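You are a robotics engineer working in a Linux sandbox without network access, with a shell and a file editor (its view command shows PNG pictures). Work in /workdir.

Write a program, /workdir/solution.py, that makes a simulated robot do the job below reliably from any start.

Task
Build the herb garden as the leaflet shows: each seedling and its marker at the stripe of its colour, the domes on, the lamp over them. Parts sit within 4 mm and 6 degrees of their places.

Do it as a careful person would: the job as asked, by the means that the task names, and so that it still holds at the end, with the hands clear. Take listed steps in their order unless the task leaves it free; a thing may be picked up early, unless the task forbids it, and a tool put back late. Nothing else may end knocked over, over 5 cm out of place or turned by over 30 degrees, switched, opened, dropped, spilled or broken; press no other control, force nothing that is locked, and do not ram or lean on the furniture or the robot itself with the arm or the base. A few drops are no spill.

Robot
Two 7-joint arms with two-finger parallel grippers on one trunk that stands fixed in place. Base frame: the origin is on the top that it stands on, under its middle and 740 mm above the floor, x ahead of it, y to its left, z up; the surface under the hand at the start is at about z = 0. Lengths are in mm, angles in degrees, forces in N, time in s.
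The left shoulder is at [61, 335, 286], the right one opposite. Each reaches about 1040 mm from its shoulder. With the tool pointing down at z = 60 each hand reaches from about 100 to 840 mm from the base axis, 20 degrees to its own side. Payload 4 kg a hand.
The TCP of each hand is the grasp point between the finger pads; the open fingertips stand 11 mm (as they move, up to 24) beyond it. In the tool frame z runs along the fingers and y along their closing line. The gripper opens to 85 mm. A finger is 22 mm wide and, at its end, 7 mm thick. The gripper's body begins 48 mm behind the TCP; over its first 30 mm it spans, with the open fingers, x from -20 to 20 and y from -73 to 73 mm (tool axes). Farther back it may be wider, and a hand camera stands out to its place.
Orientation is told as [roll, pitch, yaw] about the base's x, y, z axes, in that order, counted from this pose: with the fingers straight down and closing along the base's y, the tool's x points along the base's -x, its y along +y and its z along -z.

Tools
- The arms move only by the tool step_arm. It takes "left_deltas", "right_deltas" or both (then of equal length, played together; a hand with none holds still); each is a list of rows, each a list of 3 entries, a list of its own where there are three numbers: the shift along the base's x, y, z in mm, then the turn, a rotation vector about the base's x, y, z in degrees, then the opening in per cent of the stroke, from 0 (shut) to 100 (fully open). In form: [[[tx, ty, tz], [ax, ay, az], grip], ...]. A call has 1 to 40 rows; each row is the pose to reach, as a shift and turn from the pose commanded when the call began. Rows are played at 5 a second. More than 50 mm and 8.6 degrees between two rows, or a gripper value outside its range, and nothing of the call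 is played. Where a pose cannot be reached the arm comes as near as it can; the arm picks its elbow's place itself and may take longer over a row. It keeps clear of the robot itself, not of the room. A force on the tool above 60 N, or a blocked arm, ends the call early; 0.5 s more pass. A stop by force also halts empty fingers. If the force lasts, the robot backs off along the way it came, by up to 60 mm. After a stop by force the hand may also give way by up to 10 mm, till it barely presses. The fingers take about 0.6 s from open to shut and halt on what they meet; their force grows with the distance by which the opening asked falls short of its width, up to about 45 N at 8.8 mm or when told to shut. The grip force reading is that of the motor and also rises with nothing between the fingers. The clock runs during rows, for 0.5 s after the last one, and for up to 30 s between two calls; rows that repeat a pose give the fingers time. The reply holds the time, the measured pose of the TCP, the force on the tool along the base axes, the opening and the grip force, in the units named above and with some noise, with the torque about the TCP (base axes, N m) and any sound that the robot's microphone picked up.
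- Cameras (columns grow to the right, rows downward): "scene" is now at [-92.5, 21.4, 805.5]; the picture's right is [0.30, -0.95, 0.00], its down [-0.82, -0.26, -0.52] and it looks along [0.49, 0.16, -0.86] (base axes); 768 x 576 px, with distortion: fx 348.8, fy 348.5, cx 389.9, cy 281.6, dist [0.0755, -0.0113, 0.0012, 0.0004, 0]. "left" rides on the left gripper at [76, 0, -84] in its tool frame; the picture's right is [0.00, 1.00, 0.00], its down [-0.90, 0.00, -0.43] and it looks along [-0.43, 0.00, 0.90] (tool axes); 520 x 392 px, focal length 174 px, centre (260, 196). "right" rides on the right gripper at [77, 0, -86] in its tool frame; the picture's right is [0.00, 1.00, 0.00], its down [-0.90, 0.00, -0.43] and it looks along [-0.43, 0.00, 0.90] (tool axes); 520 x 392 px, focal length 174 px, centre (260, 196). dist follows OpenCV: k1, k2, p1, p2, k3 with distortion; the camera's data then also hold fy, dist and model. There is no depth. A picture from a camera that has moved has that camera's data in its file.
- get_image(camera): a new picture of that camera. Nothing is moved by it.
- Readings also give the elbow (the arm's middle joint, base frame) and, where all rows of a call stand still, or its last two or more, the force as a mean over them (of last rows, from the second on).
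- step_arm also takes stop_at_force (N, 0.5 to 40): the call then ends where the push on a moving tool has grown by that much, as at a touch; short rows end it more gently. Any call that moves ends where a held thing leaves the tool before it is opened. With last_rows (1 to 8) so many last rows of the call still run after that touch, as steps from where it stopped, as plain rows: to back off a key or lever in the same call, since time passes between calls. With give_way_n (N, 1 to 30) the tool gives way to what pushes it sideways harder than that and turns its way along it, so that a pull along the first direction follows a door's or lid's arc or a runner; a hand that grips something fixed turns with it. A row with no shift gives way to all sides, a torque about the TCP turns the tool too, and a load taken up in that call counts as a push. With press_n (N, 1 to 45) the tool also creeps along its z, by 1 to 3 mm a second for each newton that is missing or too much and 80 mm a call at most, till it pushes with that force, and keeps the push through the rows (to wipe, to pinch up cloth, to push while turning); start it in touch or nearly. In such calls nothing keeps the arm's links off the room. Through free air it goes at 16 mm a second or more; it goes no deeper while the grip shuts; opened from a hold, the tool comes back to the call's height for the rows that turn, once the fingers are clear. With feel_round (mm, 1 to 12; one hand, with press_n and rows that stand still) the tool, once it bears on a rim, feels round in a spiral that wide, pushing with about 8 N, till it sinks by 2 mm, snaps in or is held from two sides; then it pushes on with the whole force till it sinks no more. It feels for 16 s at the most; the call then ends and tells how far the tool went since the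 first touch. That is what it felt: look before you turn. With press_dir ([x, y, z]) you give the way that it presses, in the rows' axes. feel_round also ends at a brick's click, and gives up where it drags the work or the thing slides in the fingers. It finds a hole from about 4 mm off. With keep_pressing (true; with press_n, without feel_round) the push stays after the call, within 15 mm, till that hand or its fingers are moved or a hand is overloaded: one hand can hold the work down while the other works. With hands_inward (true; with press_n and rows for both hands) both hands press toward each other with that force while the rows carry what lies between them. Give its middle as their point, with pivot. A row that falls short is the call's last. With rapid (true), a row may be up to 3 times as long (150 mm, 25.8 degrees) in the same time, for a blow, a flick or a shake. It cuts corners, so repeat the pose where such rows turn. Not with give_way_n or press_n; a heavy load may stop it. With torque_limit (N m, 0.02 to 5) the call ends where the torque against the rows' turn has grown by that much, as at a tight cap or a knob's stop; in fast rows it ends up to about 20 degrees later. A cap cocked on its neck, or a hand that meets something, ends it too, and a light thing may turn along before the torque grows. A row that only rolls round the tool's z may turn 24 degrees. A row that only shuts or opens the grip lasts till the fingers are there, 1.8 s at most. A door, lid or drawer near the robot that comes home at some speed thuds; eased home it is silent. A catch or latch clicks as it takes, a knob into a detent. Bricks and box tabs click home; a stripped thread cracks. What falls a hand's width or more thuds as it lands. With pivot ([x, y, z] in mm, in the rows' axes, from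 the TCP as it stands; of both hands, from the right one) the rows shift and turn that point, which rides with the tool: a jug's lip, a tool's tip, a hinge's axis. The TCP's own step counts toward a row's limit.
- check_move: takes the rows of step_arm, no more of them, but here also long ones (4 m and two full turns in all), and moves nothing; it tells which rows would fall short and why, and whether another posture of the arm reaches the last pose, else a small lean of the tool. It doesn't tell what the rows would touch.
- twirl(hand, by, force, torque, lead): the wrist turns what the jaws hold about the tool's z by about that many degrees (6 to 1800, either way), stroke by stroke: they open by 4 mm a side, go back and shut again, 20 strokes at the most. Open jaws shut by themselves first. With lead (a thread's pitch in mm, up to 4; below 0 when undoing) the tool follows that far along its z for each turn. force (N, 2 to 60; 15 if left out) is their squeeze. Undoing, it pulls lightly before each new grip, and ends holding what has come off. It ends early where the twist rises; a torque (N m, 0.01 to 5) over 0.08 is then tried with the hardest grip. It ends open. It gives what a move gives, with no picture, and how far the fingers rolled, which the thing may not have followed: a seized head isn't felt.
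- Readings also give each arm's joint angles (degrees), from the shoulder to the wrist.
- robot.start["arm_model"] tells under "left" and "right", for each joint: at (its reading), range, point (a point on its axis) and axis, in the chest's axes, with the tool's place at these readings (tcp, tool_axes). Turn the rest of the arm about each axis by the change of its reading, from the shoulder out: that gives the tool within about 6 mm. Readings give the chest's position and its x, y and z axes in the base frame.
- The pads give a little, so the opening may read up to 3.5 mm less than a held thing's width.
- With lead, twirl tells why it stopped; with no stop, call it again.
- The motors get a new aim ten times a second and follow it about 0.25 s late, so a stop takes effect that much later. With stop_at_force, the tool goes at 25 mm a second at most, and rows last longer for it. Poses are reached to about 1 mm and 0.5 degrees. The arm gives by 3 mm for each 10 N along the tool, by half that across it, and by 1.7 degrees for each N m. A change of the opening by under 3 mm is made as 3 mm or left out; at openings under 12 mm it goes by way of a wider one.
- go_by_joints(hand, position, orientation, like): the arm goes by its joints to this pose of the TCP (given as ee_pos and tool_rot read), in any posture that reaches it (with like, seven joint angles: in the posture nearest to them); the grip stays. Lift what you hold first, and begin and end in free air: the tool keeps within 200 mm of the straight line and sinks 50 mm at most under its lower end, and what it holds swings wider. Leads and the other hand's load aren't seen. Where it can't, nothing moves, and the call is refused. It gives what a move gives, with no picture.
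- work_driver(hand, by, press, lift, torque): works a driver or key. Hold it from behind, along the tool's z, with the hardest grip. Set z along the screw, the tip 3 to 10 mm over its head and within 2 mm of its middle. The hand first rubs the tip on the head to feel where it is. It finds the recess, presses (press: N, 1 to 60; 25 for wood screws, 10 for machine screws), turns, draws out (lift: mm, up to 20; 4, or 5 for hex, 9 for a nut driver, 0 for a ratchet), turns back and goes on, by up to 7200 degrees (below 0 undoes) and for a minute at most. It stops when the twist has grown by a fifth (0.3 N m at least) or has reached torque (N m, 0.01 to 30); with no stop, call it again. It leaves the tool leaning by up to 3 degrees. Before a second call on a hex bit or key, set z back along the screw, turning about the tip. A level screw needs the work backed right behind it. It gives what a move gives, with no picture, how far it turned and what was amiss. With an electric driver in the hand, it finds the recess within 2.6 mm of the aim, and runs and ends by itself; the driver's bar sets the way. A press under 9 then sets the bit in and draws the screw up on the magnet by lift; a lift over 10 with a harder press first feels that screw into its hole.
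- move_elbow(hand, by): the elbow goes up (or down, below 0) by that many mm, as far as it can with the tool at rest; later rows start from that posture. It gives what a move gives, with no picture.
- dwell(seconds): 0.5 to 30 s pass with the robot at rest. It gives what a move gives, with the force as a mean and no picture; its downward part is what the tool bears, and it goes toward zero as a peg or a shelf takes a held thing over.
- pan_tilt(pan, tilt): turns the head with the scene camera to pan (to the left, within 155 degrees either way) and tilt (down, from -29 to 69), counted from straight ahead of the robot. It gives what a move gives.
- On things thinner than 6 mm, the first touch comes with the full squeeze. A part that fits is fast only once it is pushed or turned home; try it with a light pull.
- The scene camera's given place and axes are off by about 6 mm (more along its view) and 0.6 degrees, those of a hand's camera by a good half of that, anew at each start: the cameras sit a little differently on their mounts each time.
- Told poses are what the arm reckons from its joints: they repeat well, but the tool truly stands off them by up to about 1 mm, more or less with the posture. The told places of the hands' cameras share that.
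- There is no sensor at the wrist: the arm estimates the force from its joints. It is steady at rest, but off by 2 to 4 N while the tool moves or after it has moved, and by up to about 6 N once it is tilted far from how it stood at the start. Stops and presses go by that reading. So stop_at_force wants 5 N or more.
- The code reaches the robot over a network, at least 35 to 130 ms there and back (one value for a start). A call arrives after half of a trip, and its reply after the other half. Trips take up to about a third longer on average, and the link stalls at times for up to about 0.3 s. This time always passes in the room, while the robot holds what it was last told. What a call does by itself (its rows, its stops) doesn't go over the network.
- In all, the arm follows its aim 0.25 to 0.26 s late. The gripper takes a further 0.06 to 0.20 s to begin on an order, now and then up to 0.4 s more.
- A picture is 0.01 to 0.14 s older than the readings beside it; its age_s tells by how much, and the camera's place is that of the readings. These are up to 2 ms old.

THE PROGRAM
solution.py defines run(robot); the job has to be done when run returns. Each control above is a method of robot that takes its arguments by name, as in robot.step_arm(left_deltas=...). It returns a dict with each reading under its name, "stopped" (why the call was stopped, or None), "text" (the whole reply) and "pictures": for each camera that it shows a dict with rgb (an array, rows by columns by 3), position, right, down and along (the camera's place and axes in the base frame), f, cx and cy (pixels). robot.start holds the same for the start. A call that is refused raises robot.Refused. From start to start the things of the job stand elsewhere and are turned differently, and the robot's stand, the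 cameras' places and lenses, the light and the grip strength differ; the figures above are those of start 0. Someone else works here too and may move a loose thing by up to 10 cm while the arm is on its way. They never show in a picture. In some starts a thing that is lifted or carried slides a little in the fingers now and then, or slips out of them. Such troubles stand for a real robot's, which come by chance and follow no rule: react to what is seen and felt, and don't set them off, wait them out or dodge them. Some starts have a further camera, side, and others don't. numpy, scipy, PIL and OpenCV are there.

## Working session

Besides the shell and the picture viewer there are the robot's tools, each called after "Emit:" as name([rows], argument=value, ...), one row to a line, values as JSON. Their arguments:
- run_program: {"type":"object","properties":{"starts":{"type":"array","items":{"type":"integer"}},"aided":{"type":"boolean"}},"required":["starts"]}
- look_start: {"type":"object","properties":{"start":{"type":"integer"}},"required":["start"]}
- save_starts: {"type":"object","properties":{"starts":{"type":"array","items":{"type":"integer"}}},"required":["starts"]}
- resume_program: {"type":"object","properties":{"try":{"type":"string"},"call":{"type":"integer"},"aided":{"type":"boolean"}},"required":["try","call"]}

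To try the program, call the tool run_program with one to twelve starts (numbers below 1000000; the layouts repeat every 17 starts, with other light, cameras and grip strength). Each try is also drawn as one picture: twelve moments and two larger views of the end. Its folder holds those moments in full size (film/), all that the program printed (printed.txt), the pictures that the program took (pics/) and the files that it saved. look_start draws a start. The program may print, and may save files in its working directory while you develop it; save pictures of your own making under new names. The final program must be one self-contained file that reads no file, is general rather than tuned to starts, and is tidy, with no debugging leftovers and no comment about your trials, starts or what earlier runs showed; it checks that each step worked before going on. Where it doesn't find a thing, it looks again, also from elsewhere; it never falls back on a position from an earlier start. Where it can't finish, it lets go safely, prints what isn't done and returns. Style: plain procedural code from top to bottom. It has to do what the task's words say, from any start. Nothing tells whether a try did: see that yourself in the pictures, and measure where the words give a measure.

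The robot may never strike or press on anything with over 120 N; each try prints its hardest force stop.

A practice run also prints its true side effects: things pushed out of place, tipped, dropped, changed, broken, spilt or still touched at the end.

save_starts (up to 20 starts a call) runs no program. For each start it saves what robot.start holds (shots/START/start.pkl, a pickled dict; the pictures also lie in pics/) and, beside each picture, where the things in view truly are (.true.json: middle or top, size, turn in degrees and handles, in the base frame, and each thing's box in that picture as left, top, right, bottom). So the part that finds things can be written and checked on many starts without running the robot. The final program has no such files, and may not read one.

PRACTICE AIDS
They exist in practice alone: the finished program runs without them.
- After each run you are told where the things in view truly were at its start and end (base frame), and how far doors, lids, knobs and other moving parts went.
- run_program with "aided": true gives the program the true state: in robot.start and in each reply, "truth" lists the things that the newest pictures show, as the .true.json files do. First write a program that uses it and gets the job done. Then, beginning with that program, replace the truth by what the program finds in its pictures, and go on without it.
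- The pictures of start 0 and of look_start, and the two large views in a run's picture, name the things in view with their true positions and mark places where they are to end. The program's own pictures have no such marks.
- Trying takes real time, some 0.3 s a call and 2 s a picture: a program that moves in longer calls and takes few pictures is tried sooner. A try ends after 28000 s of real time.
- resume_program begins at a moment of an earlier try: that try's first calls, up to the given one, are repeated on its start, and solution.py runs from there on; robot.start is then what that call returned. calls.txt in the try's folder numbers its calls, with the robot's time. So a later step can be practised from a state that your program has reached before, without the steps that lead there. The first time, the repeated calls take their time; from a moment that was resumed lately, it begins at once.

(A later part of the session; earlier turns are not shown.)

```bash
cd /workdir; cat src/d_motion.py; cat src/e_survey.py
```

```text
# ---------------------------------------------------------------- where the parts are

def relocate(name, T):
    """Give a part a new pose; whatever sits on it goes along."""
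    change = T @ inverse(parts[name]["pose"])
    for other, part in parts.items():
        if part["on"] == name:
            relocate(other, change @ part["pose"])
    parts[name]["pose"] = T


def root(name):
    """The lowest part of the stack that a part belongs to."""
    return root(parts[name]["on"]) if parts[name]["on"] in parts else name


def load(hand):
    return next((name for name, part in parts.items() if part["on"] == hand), None)


def held(hand):
    """The pose of a hand's load in its tool frame."""
    return inverse(state["tool"][hand]) @ parts[load(hand)]["pose"]


# ---------------------------------------------------------------- room round the arms

def partner(hand):
    return HANDS[1 - HANDS.index(hand)]


def room(points, names):
    """How far each point is from the table, the walls, the clutter and those of these parts that rest."""
    distance = np.minimum(points[:, 2], clutter_distance(points))
    x, y, z = np.ascontiguousarray(points.T)
    for part in (parts[name] for name in names if parts[name]["on"] not in HANDS):
        corners = apply(part["pose"], corners_of(part["model"]))
        low, high = corners.min(0) - 45, corners.max(0) + 45
        close = np.flatnonzero((x > low[0]) & (x < high[0]) & (y > low[1]) & (y < high[1]) & (z < high[2]))
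        local = apply(inverse(part["pose"]), points[close])
        for piece in solids(part["model"]) if len(close) else ():
            gaps = (piece["planes"][:, :3] @ local.T + piece["planes"][:, 3:]).max(0)
            distance[close] = np.minimum(distance[close], gaps)
    return np.minimum(distance, -off_table(points, walls=True))


def arm_points(hand, T):
    """Points along the upper arm, the forearm and the hand, ending at the camera."""
    joints = [SHOULDER[hand], *posture(hand, T)[1:], T[..., :3, 3] - 30 * T[..., :3, 2]]
    links = [a + share * (b - a) for a, b in zip(joints, joints[1:]) for share in (0.25, 0.5, 0.75, 1.)]
    return np.stack(links + [T[..., :3, :] @ [60., 0., -110., 1.]], -2)


@functools.cache
def hand_points(width):
    """Points on the hand in the tool frame, and the room that each of them needs."""
    pads, links = finger_spans(width)
    groups = [(skin(pads, 8), 0.), (skin(links, 14), 3.), (skin(HAND_BODY, 20), 9.)]
    return np.vstack([np.c_[points, np.full(len(points), need)] for points, need in groups])


def margins(hand, poses, width, cargo=(), obstacles=parts, other=None):
    """For each tool pose, the room to spare at many points of the hand, its cargo and the arm.

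    other: the pose of the other tool, if that is not at rest.
    """
    other = state["rest"][partner(hand)] if other is None else other
    points = np.vstack([hand_points(width), np.pad(np.reshape(cargo, (-1, 3)), ((0, 0), (0, 1)))])
    spare = room(np.vstack([apply(T, points[:, :3]) for T in poses]), obstacles).reshape(len(poses), -1) - points[:, 3]
    arms, shoulder = arm_points(hand, np.array(poses))[:, 3:].reshape(-1, 3), SHOULDER[partner(hand)]
    rival = np.vstack([arm_points(partner(hand), other), shoulder, shoulder - [0., 0., 100.]])
    around = np.minimum(clutter_distance(arms), -off_table(arms, walls=True)).reshape(len(poses), -1)[:, :7] - 65
    apart = np.minimum(norm(arms[:, None] - rival).min(1) - 140, norm(arms[:, :2]) - 85).reshape(len(poses), -1)
    return np.hstack([spare, around, apart])


def choose_rest(hand):
    """Give an arm the free resting pose that lies farthest out on its own side."""
    for azimuth in range(50, -1, -5):
        state["rest"][hand] = from_polar(hand, [SIDE[hand] * azimuth, 290., 340., SIDE[hand] * -60., 0., 0.])
        if margins(hand, [state["rest"][hand]], STROKE).min() > 10:
            return


def cargo_points(name):
    """Points on the edges of a part, in its own frame."""
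    return np.vstack([piece["corners"] if piece["edges"] is None else piece["edges"][:, :3]
                      for piece in parts[name]["model"]])


# ---------------------------------------------------------------- moving

RADII = ((0, 999), (300, 400), (480, 999), (0, 240))    # bounds on the wrist's radius round the shoulder


def take_readings(reply):
    """Note where the tools are. The aim, from which rows count, is drawn toward the measured pose."""
    state["reply"] = reply
    for hand in HANDS:
        T = pose(*reply[hand + "_ee_pos"], *reply[hand + "_tool_rot"][::-1]) @ TOLD_DOWN
        if load(hand):
            relocate(load(hand), T @ held(hand))
        error = difference(state["aim"].get(hand, T), T)
        state["tool"][hand], state["aim"][hand] = T, displaced(T, -0.7 * error * (norm(error) < 2.))


def width_of(hand):
    return state["reply"][hand + "_grip_width"]


def holds(hand):
    return state["reply"][hand + "_gripper_force"] > 1.3 and width_of(hand) > 1.5


def mark_lost(name):
    parts[name].update(on=None, lost=True)


def follow(hand, poses, **options):
    """Lead the tool through these poses; returns why it was stopped, if it was."""
    while poses:
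        steps = [difference(state["aim"][hand], T).tolist() for T in poses[:40]]
        rows, done = [[step[:3], step[3:], state["grip"][hand]] for step in steps], len(steps)
        state["aim"][hand] = poses[done - 1]
        take_readings(state["robot"].step_arm(**{hand + "_deltas": rows}, **options))
        stopped = state["reply"]["stopped"]
        if load(hand) and not holds(hand):
            mark_lost(load(hand))
            raise RuntimeError("it has slipped out of the fingers")
        if stopped and "left the tool" not in stopped:
            return stopped
        if stopped:     # the fingers still hold what they should
            done = 1 + np.argmin([norm(difference(state["tool"][hand], T)) for T in poses[:done]])
        poses = poses[done:]
    return None


def spaced(path, step, turn):
    """Poses along a path from 0 to 1, at most step and turn apart."""
    fine = [path(u) for u in np.linspace(0., 1., 9)]
    gaps = np.array([difference(A, B) for A, B in zip(fine, fine[1:])])
    count = int(8 * max(norm(gaps[:, :3]).max() / step, norm(gaps[:, 3:]).max() / turn)) + 1
    return [path(k / count) for k in range(1, count + 1)]


def line(A, B, step):
    return spaced(lambda u: displaced(A, u * difference(A, B)), step, min(step, 7.))


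def slide(hand, goal, step=30., **options):
    return follow(hand, line(state["aim"][hand], goal, step), **options)


def creep(hand, goal, step=5., force=10.):
    """Go straight to a pose slowly, stopping at a touch."""
    return slide(hand, goal, step, stop_at_force=force)


def set_grip(hand, width):
    state["grip"][hand] = float(np.clip(100 * width / STROKE, 0., 100.))
    follow(hand, [state["aim"][hand]] * 2)


def routes(hand, start, goal, width=STROKE, cargo=(), obstacles=parts, other=None):
    """Free ways between two poses, each roomier than the last: up, round the shoulder and down."""
    given = margins(hand, [start, goal], width, cargo, obstacles, other).min(0) - 3
    a, b, most = to_polar(hand, start), to_polar(hand, goal), 0.
    for height, radii in itertools.product(np.arange(max(a[2], b[2]), 520., 35.), RADII):
        reach = np.sqrt(715 ** 2 - (height + 24) ** 2)
        vias = [np.r_[p[0], min(np.clip(p[1], *radii), reach), height, p[3:]] for p in (a, b)]
        poses = []
        for p, q in zip([a] + vias, vias + [b]):
            if norm(q - p) > 0.5:
                poses += spaced(lambda u: from_polar(hand, p + u * (q - p)), 36. if len(cargo) else 44., 7.5)
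                poses.append(poses[-1])
        poses = poses[:-1] or [goal]
        if strain(hand, np.array(poses)).max() < 100 + strain(hand, start):
            spare = margins(hand, poses, width, cargo, obstacles, other).min(0)
            tightest = spare[spare < given].min(initial=20.)
            if tightest > most + 2:
                most = tightest
                yield poses
            if most >= 18:
                return


def cargo_of(hand):
    """Points on a hand's load in its tool frame."""
    return apply(held(hand), cargo_points(load(hand))) if load(hand) else ()


def way_to(hand, goal):
    """The best route of a hand as it now stands, with its load; None if there is none."""
    width = width_of(hand) if load(hand) else state["grip"][hand] * STROKE / 100
    other = state["tool"][partner(hand)]
    return [None, *routes(hand, state["tool"][hand], goal, width, cargo_of(hand), parts, other)][-1]


def go_by_joints(hand, goal):
    orientation = Rotation.from_matrix((goal @ TOLD_DOWN)[:3, :3]).as_euler("xyz", degrees=True)
    take_readings(state["robot"].go_by_joints(hand=hand, position=goal[:3, 3].tolist(), orientation=orientation.tolist(),
                                              like=posture(hand, goal)[0].tolist()))


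def elbow_astray(hand, inward, outward):
    """Whether the elbow has wandered from the top of its circle by more than this."""
    drift = np.array(state["reply"][hand + "_elbow"]) - posture(hand, state["tool"][hand])[1]
    return norm(drift) > inward or drift[1] * SIDE[hand] > outward


def retrace(hand, poses):
    """Go back along a route from its pose that lies nearest to the tool."""
    reached = np.argmin([norm(difference(state["tool"][hand], T)) for T in poses])
    follow(hand, line(state["aim"][hand], poses[reached], 20.) + poses[:reached][::-1])


def go(hand, goal):
    """Follow a free route in short stretches, so that the elbow cannot swing out toward a wall unnoticed."""
    if elbow_astray(hand, 100., 45.) and not load(hand) and rests(partner(hand)):
        high = raised(state["tool"][hand], max(0., 280. - state["tool"][hand][2, 3]))
        if strain(hand, high) < 100 and margins(hand, [high], STROKE).min() > 40:
            slide(hand, high, 44.)
            go_by_joints(hand, high)
    poses = way_to(hand, goal)
    if poses is None and goal is not state["rest"][hand]:
        retire(hand)
        poses = way_to(hand, goal)
    if poses is None:
        raise RuntimeError(f"no free way for the {hand} hand")
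    start = state["aim"][hand]
    for stretch in np.array_split(poses, 1 + len(poses) // 11):
        stopped = follow(hand, list(stretch))
        if stopped or norm(difference(state["tool"][hand], stretch[-1])[:3]) > 10:
            retrace(hand, [start] + poses)
            raise RuntimeError(f"the {hand} hand did not arrive: {stopped or 'it is held up'}")
        if elbow_astray(hand, 170., 70.):
            take_readings(state["robot"].move_elbow(hand=hand, by=150.))


def rests(hand):
    return norm(difference(state["tool"][hand], state["rest"][hand])) < 15


def retire(hand):
    if not rests(hand):
        go(hand, state["rest"][hand])


def travel(hand, goal):
    """Take a hand through free air to a pose, once the other one is at rest."""
    retire(partner(hand))
    go(hand, goal)


def snapshot(hand):
    """Take a picture. Where the tool is told to be from its camera is averaged over all pictures."""
    picture = state["robot"].get_image(camera=hand)["pictures"][hand]
    state["offsets"][hand].append(inverse(told_camera(picture)) @ state["tool"][hand])
    last = state["offsets"][hand][-1]
    state["tool_in_camera"][hand] = displaced(last, np.median([difference(last, T) for T in state["offsets"][hand]], 0))
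    view = make_view(hand, picture, width_of(hand))
    carve(view)
    return view


# ---------------------------------------------------------------- looking round

def look_at(point, distance, hands=HANDS, earlier=()):
    """Take a picture of a point from a free place, and from another side than the earlier views."""
    options = []
    for hand, heading, lean in itertools.product(hands, range(0, 360, 20), (-15., 0., 15.)):
        T = pose(yaw=heading, pitch=lean) @ CAMERA_AHEAD
        T[:3, 3] = point - apply(T @ inverse(state["tool_in_camera"][hand]), [0., -0.1 * distance, distance])
        away = difference(state["tool"][hand], T)
        likeness = sum(max(0., 100. - norm(difference(view["tool"], T)[3:])) for view in earlier)
        options.append((strain(hand, T) + 0.01 * norm(away[:3]) + 0.02 * norm(away[3:]) + 0.1 * (likeness + abs(lean)),
                        hand, T))
    for _, hand, T in sorted(options, key=rating):
        if strain(hand, T) < 60 and margins(hand, [T], STROKE).min() > 25 and any(routes(hand, state["rest"][hand], T)):
            state["grip"][hand] = 100.
            travel(hand, T)
            return snapshot(hand)
    return None


def hiding_places(near):
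    """Points of the table to look at: unexplained low things first, then a grid, the nearest first."""
    clutter_distance(np.zeros((1, 3)))
    heights = (state["clutter"] < 0).sum(2)
    labels, count = ndimage.label(heights > 0)
    lumps = [GRID_CORNER[:2] + CELL * np.argwhere(labels == i).mean(0) for i in range(1, count + 1)
             if heights[labels == i].max() * CELL < 150]
    grid = np.array(list(itertools.product(np.arange(80., 800., 220.), np.arange(-880., 900., 220.))))
    spots = sorted(grid[off_table(grid) < 0], key=lambda spot: norm(spot - near[:2]))
    return [np.r_[spot, 30.] for spot in lumps + spots]


def missing():
    return [name for kind in WANTED for name in names_of(kind) if name not in parts]


def survey_from_above():
    """Bring both arms into their upright posture and picture the table from above."""
    for hand in sorted(HANDS, key=lambda hand: SIDE[hand] * state["tool"][hand][1, 3]):
        state["rest"][hand] = from_polar(hand, [0., 330., 330., -SIDE[hand] * 100., 0., 0.])
        go_by_joints(hand, state["rest"][hand])
    views = [snapshot(hand) for hand in HANDS]
    for hand in HANDS:
        travel(hand, from_polar(hand, [-SIDE[hand] * 40., 400., 340., 0., 0., 0.]))
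        views.append(snapshot(hand))
        for y in (60., 280., 500., 720.):
            row = (pose(x, SIDE[hand] * y, 355.) @ CAMERA_AHEAD for x in np.arange(640., 380., -20.))
            lookout = next((T for T in row if strain(hand, T) < 6 and margins(hand, [T], STROKE).min() > 25), None)
            if lookout is not None and way_to(hand, lookout):
                travel(hand, lookout)
                views.append(snapshot(hand))
        state["rest"][hand] = from_polar(hand, [0., 330., 340., 0., 0., 0.])
        retire(hand)
        views.append(snapshot(hand))
    return views


def read_colours(views, name, patches):
    """The herb whose colour each of three patches on a part has; by hue, purple < red < yellow."""
    for attempt in range(5):
        hues = [[], [], []]
        for view, (i, patch) in itertools.product(views, enumerate(patches)):
            area = paint(view, [patch], parts[name]["pose"], np.zeros(view["clear"].shape, np.uint8)) > 0
            hue, strength, _ = cv2.cvtColor(view["image"], cv2.COLOR_RGB2HSV)[area & view["clear"]].T
            hues[i] += list(wrap(hue[strength > 0.25]))
        if min(map(len, hues)) > 30:
            middles = [np.median(hue) for hue in hues]
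            if np.diff(np.sort(middles)).min() > 12:
                return [("thyme", "basil", "chives")[rank] for rank in np.argsort(np.argsort(middles))]
        view = look_at(apply(parts[name]["pose"], patches[1]["middle"]), 260., earlier=views[len(views) - attempt:])
        views += [view] if view else []
    raise RuntimeError(f"the colours on the {name} cannot be read")


def survey():
    """Find every part, calibrate the cameras and read the colours; returns the herbs in the deck's order."""
    views = survey_from_above()
    take_stock(views)
    adjust(views, 2.)
    for view in views:
        carve(view)
    for hand in HANDS:
        choose_rest(hand)
    for spot in hiding_places(np.array([300., 0.])):
        view = missing() and look_at(spot, 330.)
        if view:
            views.append(view)
            take_stock(views)
    if missing():
        raise RuntimeError("not found: " + ", ".join(missing()))
    for hand in HANDS:
        close = []
        for distance in (250., 230., 250.):
            view = look_at(apply(parts["tank"]["pose"], [0., 0., 40.]), distance, [hand], close)
            close += [view] if view else []
        views += close
    calibrate(views)
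    state["calibrated"] = True
    stripes = [box((x - 17, x + 17), (STRIPE_Y - 5, STRIPE_Y + 5), (5, 6)) for x in STATIONS]
    herbs = read_colours(views, "deck", stripes)
    markers = read_colours(views, "full rack", MODELS["full rack"][2:])
    rack = parts.pop("full rack")["pose"]
    parts["rack"] = dict(model=MODELS["rack"], pose=rack, on=None)
    contents = [(herb + " marker", pose(x, 0., 8.)) for herb, x in zip(markers, RACK_SLOTS)]
    for name, place in contents + [("post", pose(RACK_POST, 0., 6.))]:
        parts[name] = dict(model=MODELS[name], pose=rack @ place, on="rack")
    return herbs
```

```bash
cd /workdir; ls runs | tail -20; cat tmp/tr.py; cat tmp/hook.py; cat tmp/x_drop.py
```

```text
024_start124
024_start128
024_start130
024_start133
025_start137
025_start140
025_start142
025_start144
026_start137
026_start140
026_start142
026_start144
027_start136
027_start138
027_start141
027_start143
027_start145
027_start147
027_start150
027_start151
import sys,re
run,name=sys.argv[1],sys.argv[2]; verbose=len(sys.argv)>3
L=open(f'runs/{run}/log.txt').read().split('\n')
i=[k for k,l in enumerate(L) if l.startswith(f'== {name} call')][0]
j=[k for k,l in enumerate(L) if k>i and (l.startswith(('== ok','== FAILED','== end')))][0]
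on=False; prevw=None; out=[]
for l in L[i:j+1]:
    if l.startswith(name+':'): on=True
    m=re.match(r'  #(\d+) (\w+) (\w) t\S+ n(\d+) (\[.*?\]) (\[.*?\]) F(\[.*?\]) w(\S+) f(\S+) q\[.*?\] ?(.*)',l)
    if m:
        w=float(m[8]); F=eval(m[7]); big=max(map(abs,F))>8
        if on and (m[10] or big or (float(m[9])>1.3)!=prevw or verbose): out.append(f"#{m[1]} {m[3]} {[round(x) for x in eval(m[5])]} F{[round(x) for x in F]} w{w} f{m[9]} {m[10][:50]}")
        prevw=float(m[9])>1.3; continue
    if not on: continue
    m=re.match(r'  #(\d+) picture',l)
    if m: out.append(f'#{m[1]} pic'); continue
    m=re.match(r'    rec (.*) sp(\S+) m(\S+) s(\S+) n(\d+)',l)
    if m:
        if m[1]==name: out[-1]+=f' {m[3][1:]}/{m[5]}'
        continue
    out.append(l.strip()[:130])
print(' | '.join(out).replace('| grasp','\n grasp').replace('| ==','\n=='))


# ======== development hook
import pickle, time, base64, zlib, traceback
import builtins
def print(*a):
    with open('log.txt', 'a') as f: builtins.print(*a, file=f)
    t = str(a[0])
    if not t.startswith((' ', '==')) or t.startswith('== end'): builtins.print(' '.join(map(str, a))[-260:])
LOG = dict(calls=0, t0=time.time(), pics=0, truth=None)
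def snap_state():
    return dict(state={k: (np.packbits(v) if k in ('free', 'bare') else v) for k, v in state.items() if k not in ('robot', 'clutter', 'reply')},
                reply={k: v for k, v in state['reply'].items() if k not in ('pictures', 'truth')},
                parts={n: {k: v for k, v in p.items() if k not in ('sightings', 'model')} for n, p in parts.items()})
def load_state(d):
    state.update({k: (np.unpackbits(v)[:len(GRID)].astype(bool) if k in ('free', 'bare') else v) for k, v in d['state'].items()}, clutter=None, reply=d['reply'])
    parts.clear()
    for n, p in d['parts'].items(): parts[n] = dict(p, model=MODELS[n.rstrip(' 123')])
class Spy:
    def __init__(s, robot): s.r = robot; s.start = robot.start; s.Refused = robot.Refused
    def __getattr__(s, m):
        def f(**k):
            r = getattr(s.r, m)(**k); LOG['calls'] += 1
            if m == 'get_image':
                LOG['pic'] = r['pictures'][k['camera']]; LOG['truth'] = r.get('truth')
                pickle.dump(dict(snap_state(), hand=k['camera'], pic=LOG['pic'], truth=LOG['truth']), open(f"v_{LOG['calls']:04d}.pkl", 'wb'))
                print(f"  #{LOG['calls']} picture {k['camera']}")
            elif m != 'check_move':
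                h = k.get('hand') or ('left' if 'left_deltas' in k else 'right')
                print(f"  #{LOG['calls']} {m[:4]} {h[0]} t{r['t']:.0f} n{len(k.get(h + '_deltas', []))} {r[h + '_ee_pos']} {r[h + '_tool_rot']} F{r[h + '_wrist_force']} w{r[h + '_grip_width']} f{r[h + '_gripper_force']} q{np.round(r[h + '_joint angles']).astype(int).tolist()} {(r['stopped'] or '')[:110]}")
            return r
        return f
def logged(fn, show):
    def g(*a, **k):
        t = time.time(); r = fn(*a, **k); show(r, time.time() - t, *a, **k); return r
    return g
def _rec(r, dt, view, name, spread):
    d = difference(parts[name]['pose'], r['pose'])
    print(f"    rec {name} sp{spread[0]} m{r['merit']:.2f} s{r['support']:.2f} n{r['count']:.0f} d{d.round(1).tolist()}")
recognise = logged(recognise, _rec)
def measure_load(view, f=measure_load):
    h = view['hand']; n = load(h); a = parts[n]['hold']; sup = []
    def spy(*k, f=fit):
        r = f(*k); sup.append(round(r['support'], 2)); return r
    g = globals(); keep = g['fit']; g['fit'] = spy
    try: return f(view)
    finally: g['fit'] = keep; print(f"    held {n} {np.array(sup).tolist()} d{difference(a, held(h)).round(1).tolist()}" + (' SLID' if parts[n]['hold'] is not a else ''))
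def plan_move(name, host, seat, f=plan_move):
    t = time.time(); r = h, g, w, gap, stop, via = f(name, host, seat); t -= time.time(); c = choose_grasp(name, parts[name]['pose'], parts[stop]['pose'] @ via, {}); t += time.time()
    print(f"    grasp {name} c{c[0]:.0f} {h} {to_polar(h, parts[name]['pose'] @ g).round().astype(int).tolist()} at {g[:3, 3].round().astype(int).tolist()} w{w:.0f}+{gap:.0f} {time.time() - t:.1f}s" + ('' if via is seat else f" VIA {stop} {via[:3, 3].round().tolist()} {bearing(via[:, 0]):.0f} tilt {tilt(via):.0f}"))
    return r
def plan_pinch(name, goal, f=plan_pinch):
    t = time.time(); r = f(name, goal)
    if r is None: print(f'    grasp {name} no pinch'); return r
    c, h, g, w, gap = r
    print(f"    grasp {name} PINCH c{c:.0f} {h} {to_polar(h, parts[name]['pose'] @ g).round().astype(int).tolist()} at {g[:3, 3].round().astype(int).tolist()} w{w:.0f}+{gap:.0f} {time.time() - t:.1f}s"); return r
def plan_drag(name, f=plan_drag):
    t = time.time(); r = f(name)
    print(f"    grasp {name} DRAG", r and f"{r[0]} {to_polar(r[0], r[1]).round().astype(int).tolist()} by {r[2].round().tolist()} lean {180 - tilt(r[1]):.0f}", f"{time.time() - t:.1f}s"); return r
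def plan_meeting(name, giver, pinch, span, goal, f=plan_meeting):
    t = time.time(); r = f(name, giver, pinch, span, goal)
    if r is None or not load(giver): return r
    c, offer, g, w, gap = r; T = offer @ held(giver) @ g
    print(f"    grasp {load(giver)} MEET c{c:.0f} at {offer[:3, 3].round().astype(int).tolist()} leans {180 - tilt(offer):.0f} {180 - tilt(T):.0f} own {180 - tilt(g):.0f} q {posture(giver, offer)[0][4:].round().astype(int).tolist()} {posture(partner(giver), T)[0][4:].round().astype(int).tolist()} w{w:.0f}+{gap:.0f} {time.time() - t:.1f}s"); return r
def press_down(hand, host, seat, f=press_down):
    r = f(hand, host, seat); print('   depth 0', difference(parts[host]['pose'] @ seat, parts[load(hand)]['pose']).round(1), r); return r
def look_past(view, host, f=look_past):
    print('    aside from', state['tool'][view['hand']][:3, 3].round()); r = f(view, host); print('    aside seen', r); return r
def inspect(steps, f=inspect):
    print('== inspect call', LOG['calls']); r = f(steps); RESUME and RESUME['done'].clear(); return r
calibrate = logged(calibrate, lambda r, dt, v: print('    mounts', [difference(np.eye(4), state['mount'][h]).round(2).tolist() for h in HANDS], {n: (p['pose'][:2, 3].round(1).tolist(), round(float(bearing(p['pose'][:, 0])), 1), len(p.get('sightings', []))) for n, p in parts.items()}))
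_install, _run, _survey = install, run, survey
def install(name, host, seat):
    if RESUME and name in RESUME['done']: return True
    print(f"== {name} call {LOG['calls']} t {state['reply']['t']:.0f} wall {time.time() - LOG['t0']:.0f}")
    pickle.dump(dict(snap_state(), done=list(LOG['done']), herbs=LOG['herbs'], calls=LOG['calls']), open(f"s_{name.replace(' ', '_')}.pkl", 'wb'))
    ok = _install(name, host, seat); LOG['done'].append(name)
    return ok
def survey():
    if RESUME:
        reply = state['reply']; load_state(RESUME); state.setdefault('aim', {}); take_readings(reply); LOG['done'] = list(RESUME['done']); LOG['herbs'] = RESUME['herbs']; LOG['calls'] = RESUME['calls']
    else:
        LOG['done'] = []; LOG['herbs'] = _survey()
    return LOG['herbs']
def begin(robot, _begin=begin):
    if RESUME:
        state.update(robot=robot, reply=robot.start); return
    _begin(robot)
def run(robot):
    try: _run(Spy(robot))
    except Exception: print(traceback.format_exc())
    print(f"== end t {state['reply']['t']:.0f} wall {time.time() - LOG['t0']:.0f}")

# ======== rehearsal of drops (practice only)
import random
DROP = dict(rows=None, todo=None, name=None)
DROP_KINDS = dict(float=.35, deck=.1, pot=.15, seedling=.15, marker=1, dome=.15, post=.35, lamp=.3)
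_spy = Spy.__getattr__
def _getattr(s, m):
    f = _spy(s, m)
    if m != 'step_arm': return f
    def g(**k):
        h = 'left' if 'left_deltas' in k else 'right'
        if load(h) and DROP['rows'] is not None:
            rows = k[h + '_deltas']
            if 'stop_at_force' in k: DROP['rows'] = None
            elif len(rows) > DROP['rows']:
                n = DROP['rows']; DROP['rows'] = None; w = min(100., (width_of(h) + 30) / .85)
                more = (rows + rows[-1:] * 3)[n:n + 2]; more.append(more[-1])
                k = {h + '_deltas': rows[:n] + [[r[0], r[1], w] for r in more]}
            else: DROP['rows'] -= len(rows)
        return f(**k)
    return g
Spy.__getattr__ = _getattr
TRUE = dict(float='water level float', deck='planting deck', pot='wick pot', dome='seedling dome', post='lamp post')
def truth_of(name):
    key = TRUE.get(kind_of(name), name)
    return [(t['centre'], t['tilt'], t['yaw']) for t in LOG['truth'] or [] if t['name'] == key or (name == 'lamp' and 'lamp' in t['name'] and 'post' not in t['name'])]
def find(name, seats, f=find):
    try: f(name, seats)
    finally:
        T = parts[name]['pose']; c = corners_of(parts[name]['model']); mid = apply(T, (c.min(0) + c.max(0)) / 2)
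        tr = sorted(truth_of(name), key=lambda t: norm(np.array(t[0]) - mid))[:1]
        print(f"== found {name} #{LOG['calls']} lost {parts[name].get('lost')} on {parts[name]['on']} at {mid.round().tolist()} tilt {tilt(T):.0f} true {tr}")
def pin_down(views, name, f=pin_down):
    r = f(views, name); print(f"    pin {name} m{r[0]:.2f}", '' if r[1] is None else f"{r[1][:3, 3].round().tolist()} tilt {tilt(r[1]):.0f} {'free' if r[1] is r[2] else 'flat'}"); return r
def _install(name, host, seat):
    if DROP['todo'] is None: DROP['todo'] = random.Random(int(abs(state['tool']['left'][0, 3]) * 1e3 + abs(parts['tank']['pose'][0, 3]) * 1e4))
    DROP['rows'] = DROP['todo'].randint(4, 19) if DROP['todo'].random() < DROP_KINDS[kind_of(name)] else None
    state['tried'] = []
    for k in range(4):
        if succeeds(name, fetch, name, host, seat):
            print(f'== ok {name} tries {k + 1}'); return True
        for hand in HANDS: succeeds(name, free_hand, hand)
    print(f'== FAILED {name}')
    parts[name]['lost'] = False
    return name not in ('deck', 'post')
def find_short(near, f=hiding_places):
    return f(near)[:(99 if not state['calibrated'] else 4)]
hiding_places = find_short
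def inspect(steps): return []
def plan_pinch(name, goal, f=plan_pinch):
    r = f(name, goal)
    return (99.,) + r[1:] if r and len(state['tried']) < 2 and DROP['todo'].random() < 0.5 else r
```

```bash
cd /workdir; grep -n -i "force\b.*60\|above 60\|stopped" runs/027_start145/log.txt | head -20; grep -n "drag" runs/027_start145/log.txt | head
```

```text
89:  #74 step r t168 n12 [322.7, -302.6, 92.0] [-0.1, -1.0, 54.5] F[0.7, -1.0, 0.3] w6.7 f23.9 q[5, 18, 0, 137, -2, 24, -128] stopped in row 11 (right hand): the force on the tool changed by as much as was asked; the commanded pose now 
140:  #107 step r t216 n5 [266.9, -136.8, 83.9] [0.4, 0.1, 174.7] F[-0.3, 0.1, 0.2] w6.1 f23.0 q[50, 21, 9, 134, -6, 25, -41] stopped in row 4 (right hand): the force on the tool changed by as much as was asked; the commanded pose now l
183:  #128 step r t249 n20 [317.8, -101.4, 83.5] [0.1, -0.5, 160.0] F[-0.1, -0.8, 1.1] w43.5 f12.8 q[50, 26, 12, 123, -11, 32, -50] stopped in row 19 (right hand): the force on the tool changed by as much as was asked; the commanded pose now 
223:  #148 step r t278 n20 [315.2, -178.9, 87.1] [0.0, -30.2, -155.5] F[0.2, -0.2, 2.4] w44.0 f13.1 q[31, 40, 4, 105, -4, 66, 0] stopped in row 20 (right hand): the force on the tool changed by as much as was asked; the commanded pose now 
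261:  #168 step r t307 n20 [306.3, -261.2, 85.4] [0.2, -15.4, 174.4] F[0.7, 1.3, 1.0] w44.8 f14.7 q[17, 26, 9, 126, -11, 43, -5] stopped in row 19 (right hand): the force on the tool changed by as much as was asked; the commanded pose now 
296:  #187 step r t335 n24 [318.4, -101.8, 95.5] [-0.2, -0.3, -155.3] F[0.5, 0.4, 1.0] w36.8 f23.9 q[40, 25, -2, 122, 1, 33, -17] stopped in row 24 (right hand): the force on the tool changed by as much as was asked; the commanded pose now 
384:  #240 step l t429 n24 [311.5, -180.7, 96.6] [-0.1, 0.4, 159.6] F[-1.2, -1.0, 1.1] w37.6 f24.1 q[72, 47, 15, 77, -12, 58, -34] stopped in row 24 (left hand): the force on the tool changed by as much as was asked; the commanded pose now l
422:  #262 step r t463 n24 [303.7, -258.8, 98.4] [-0.1, -15.5, -110.2] F[-0.6, -0.6, 1.5] w37.1 f23.5 q[27, 23, -2, 129, 17, 41, 27] stopped in row 23 (right hand): the force on the tool changed by as much as was asked; the commanded pose now 
473:  #289 step l t517 n13 [335.7, 3.3, 30.3] [0.0, -0.1, -179.9] F[-1.9, -0.8, 0.5] w0.0 f19.5 q[61, 40, 16, 110, -20, 32, -31] stopped in row 13 (left hand): the force on the tool changed by as much as was asked; the commanded pose now l
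537:  #328 step r t591 n14 [264.2, -96.6, 89.1] [0.0, -0.2, -95.4] F[-0.9, -0.2, 1.8] w4.0 f19.6 q[42, 23, -8, 129, 7, 29, 29] stopped in row 14 (right hand): the force on the tool changed by as much as was asked; the commanded pose now 
630:  #383 step l t691 n14 [257.3, -175.8, 88.8] [-0.1, -0.1, 84.7] F[-1.0, 0.2, 1.1] w4.0 f20.6 q[55, 47, -25, 82, 22, 56, 10] stopped in row 14 (left hand): the force on the tool changed by as much as was asked; the commanded pose now l
682:  #413 step l t752 n13 [168.3, -81.4, 29.7] [-0.2, 0.0, 179.9] F[-2.5, -0.5, 1.4] w0.0 f19.2 q[61, 42, -20, 110, 25, 33, -98] stopped in row 13 (left hand): the force on the tool changed by as much as was asked; the commanded pose now l
683:  #414 step l t754 n10 [177.5, -59.9, 30.4] [0.8, -0.1, 179.4] F[-1.9, -0.7, 0.9] w0.0 f0.1 q[59, 40, -20, 114, 26, 29, -96] stopped in row 7 (left hand): the force on the tool passed its limit at 60 N (the readings are from after the 
753:  #460 step l t843 n14 [249.8, -255.9, 88.6] [0.0, -0.3, 84.9] F[-1.0, -1.2, -0.2] w4.0 f20.7 q[70, 53, -5, 64, 4, 64, 21] stopped in row 14 (left hand): the force on the tool changed by as much as was asked; the commanded pose now l
823:  #498 step r t904 n2 [522.0, -367.6, 41.3] [0.3, 0.0, 62.1] F[1.2, -0.9, -0.7] w54.4 f2.4 q[20, 46, 39, 103, -40, 46, -78] stopped in row 2 (right hand): the held thing left the tool; the commanded pose is now the measured one
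837:  #508 step r t920 n21 [310.8, -181.7, 101.4] [0.2, -0.3, 99.5] F[-0.1, -0.4, 1.6] w54.4 f2.7 q[58, 21, 36, 132, -23, 33, -85] stopped in row 21 (right hand): the force on the tool changed by as much as was asked; the commanded pose now 
870:  #528 step r t951 n21 [305.3, -262.1, 104.8] [-0.2, -14.3, 144.7] F[-0.4, 0.7, 1.7] w55.2 f5.2 q[21, 22, 22, 130, -24, 44, -16] stopped in row 21 (right hand): the force on the tool changed by as much as was asked; the commanded pose now 
908:  #549 step l t985 n20 [372.7, -187.4, 185.9] [0.0, -0.1, 84.8] F[-1.2, -1.2, 0.0] w14.1 f24.2 q[58, 46, -2, 60, 1, 75, 36] stopped in row 20 (left hand): the force on the tool changed by as much as was asked; the commanded pose now l
960:  #574 step r t1026 n13 [308.4, -214.2, 215.5] [0.2, 0.4, -95.4] F[0.0, -0.5, -0.7] w32.0 f23.9 q[48, 2, 24, 124, -1, 54, 62] stopped in row 13 (right hand): the force on the tool changed by as much as was asked; the commanded pose now 
```

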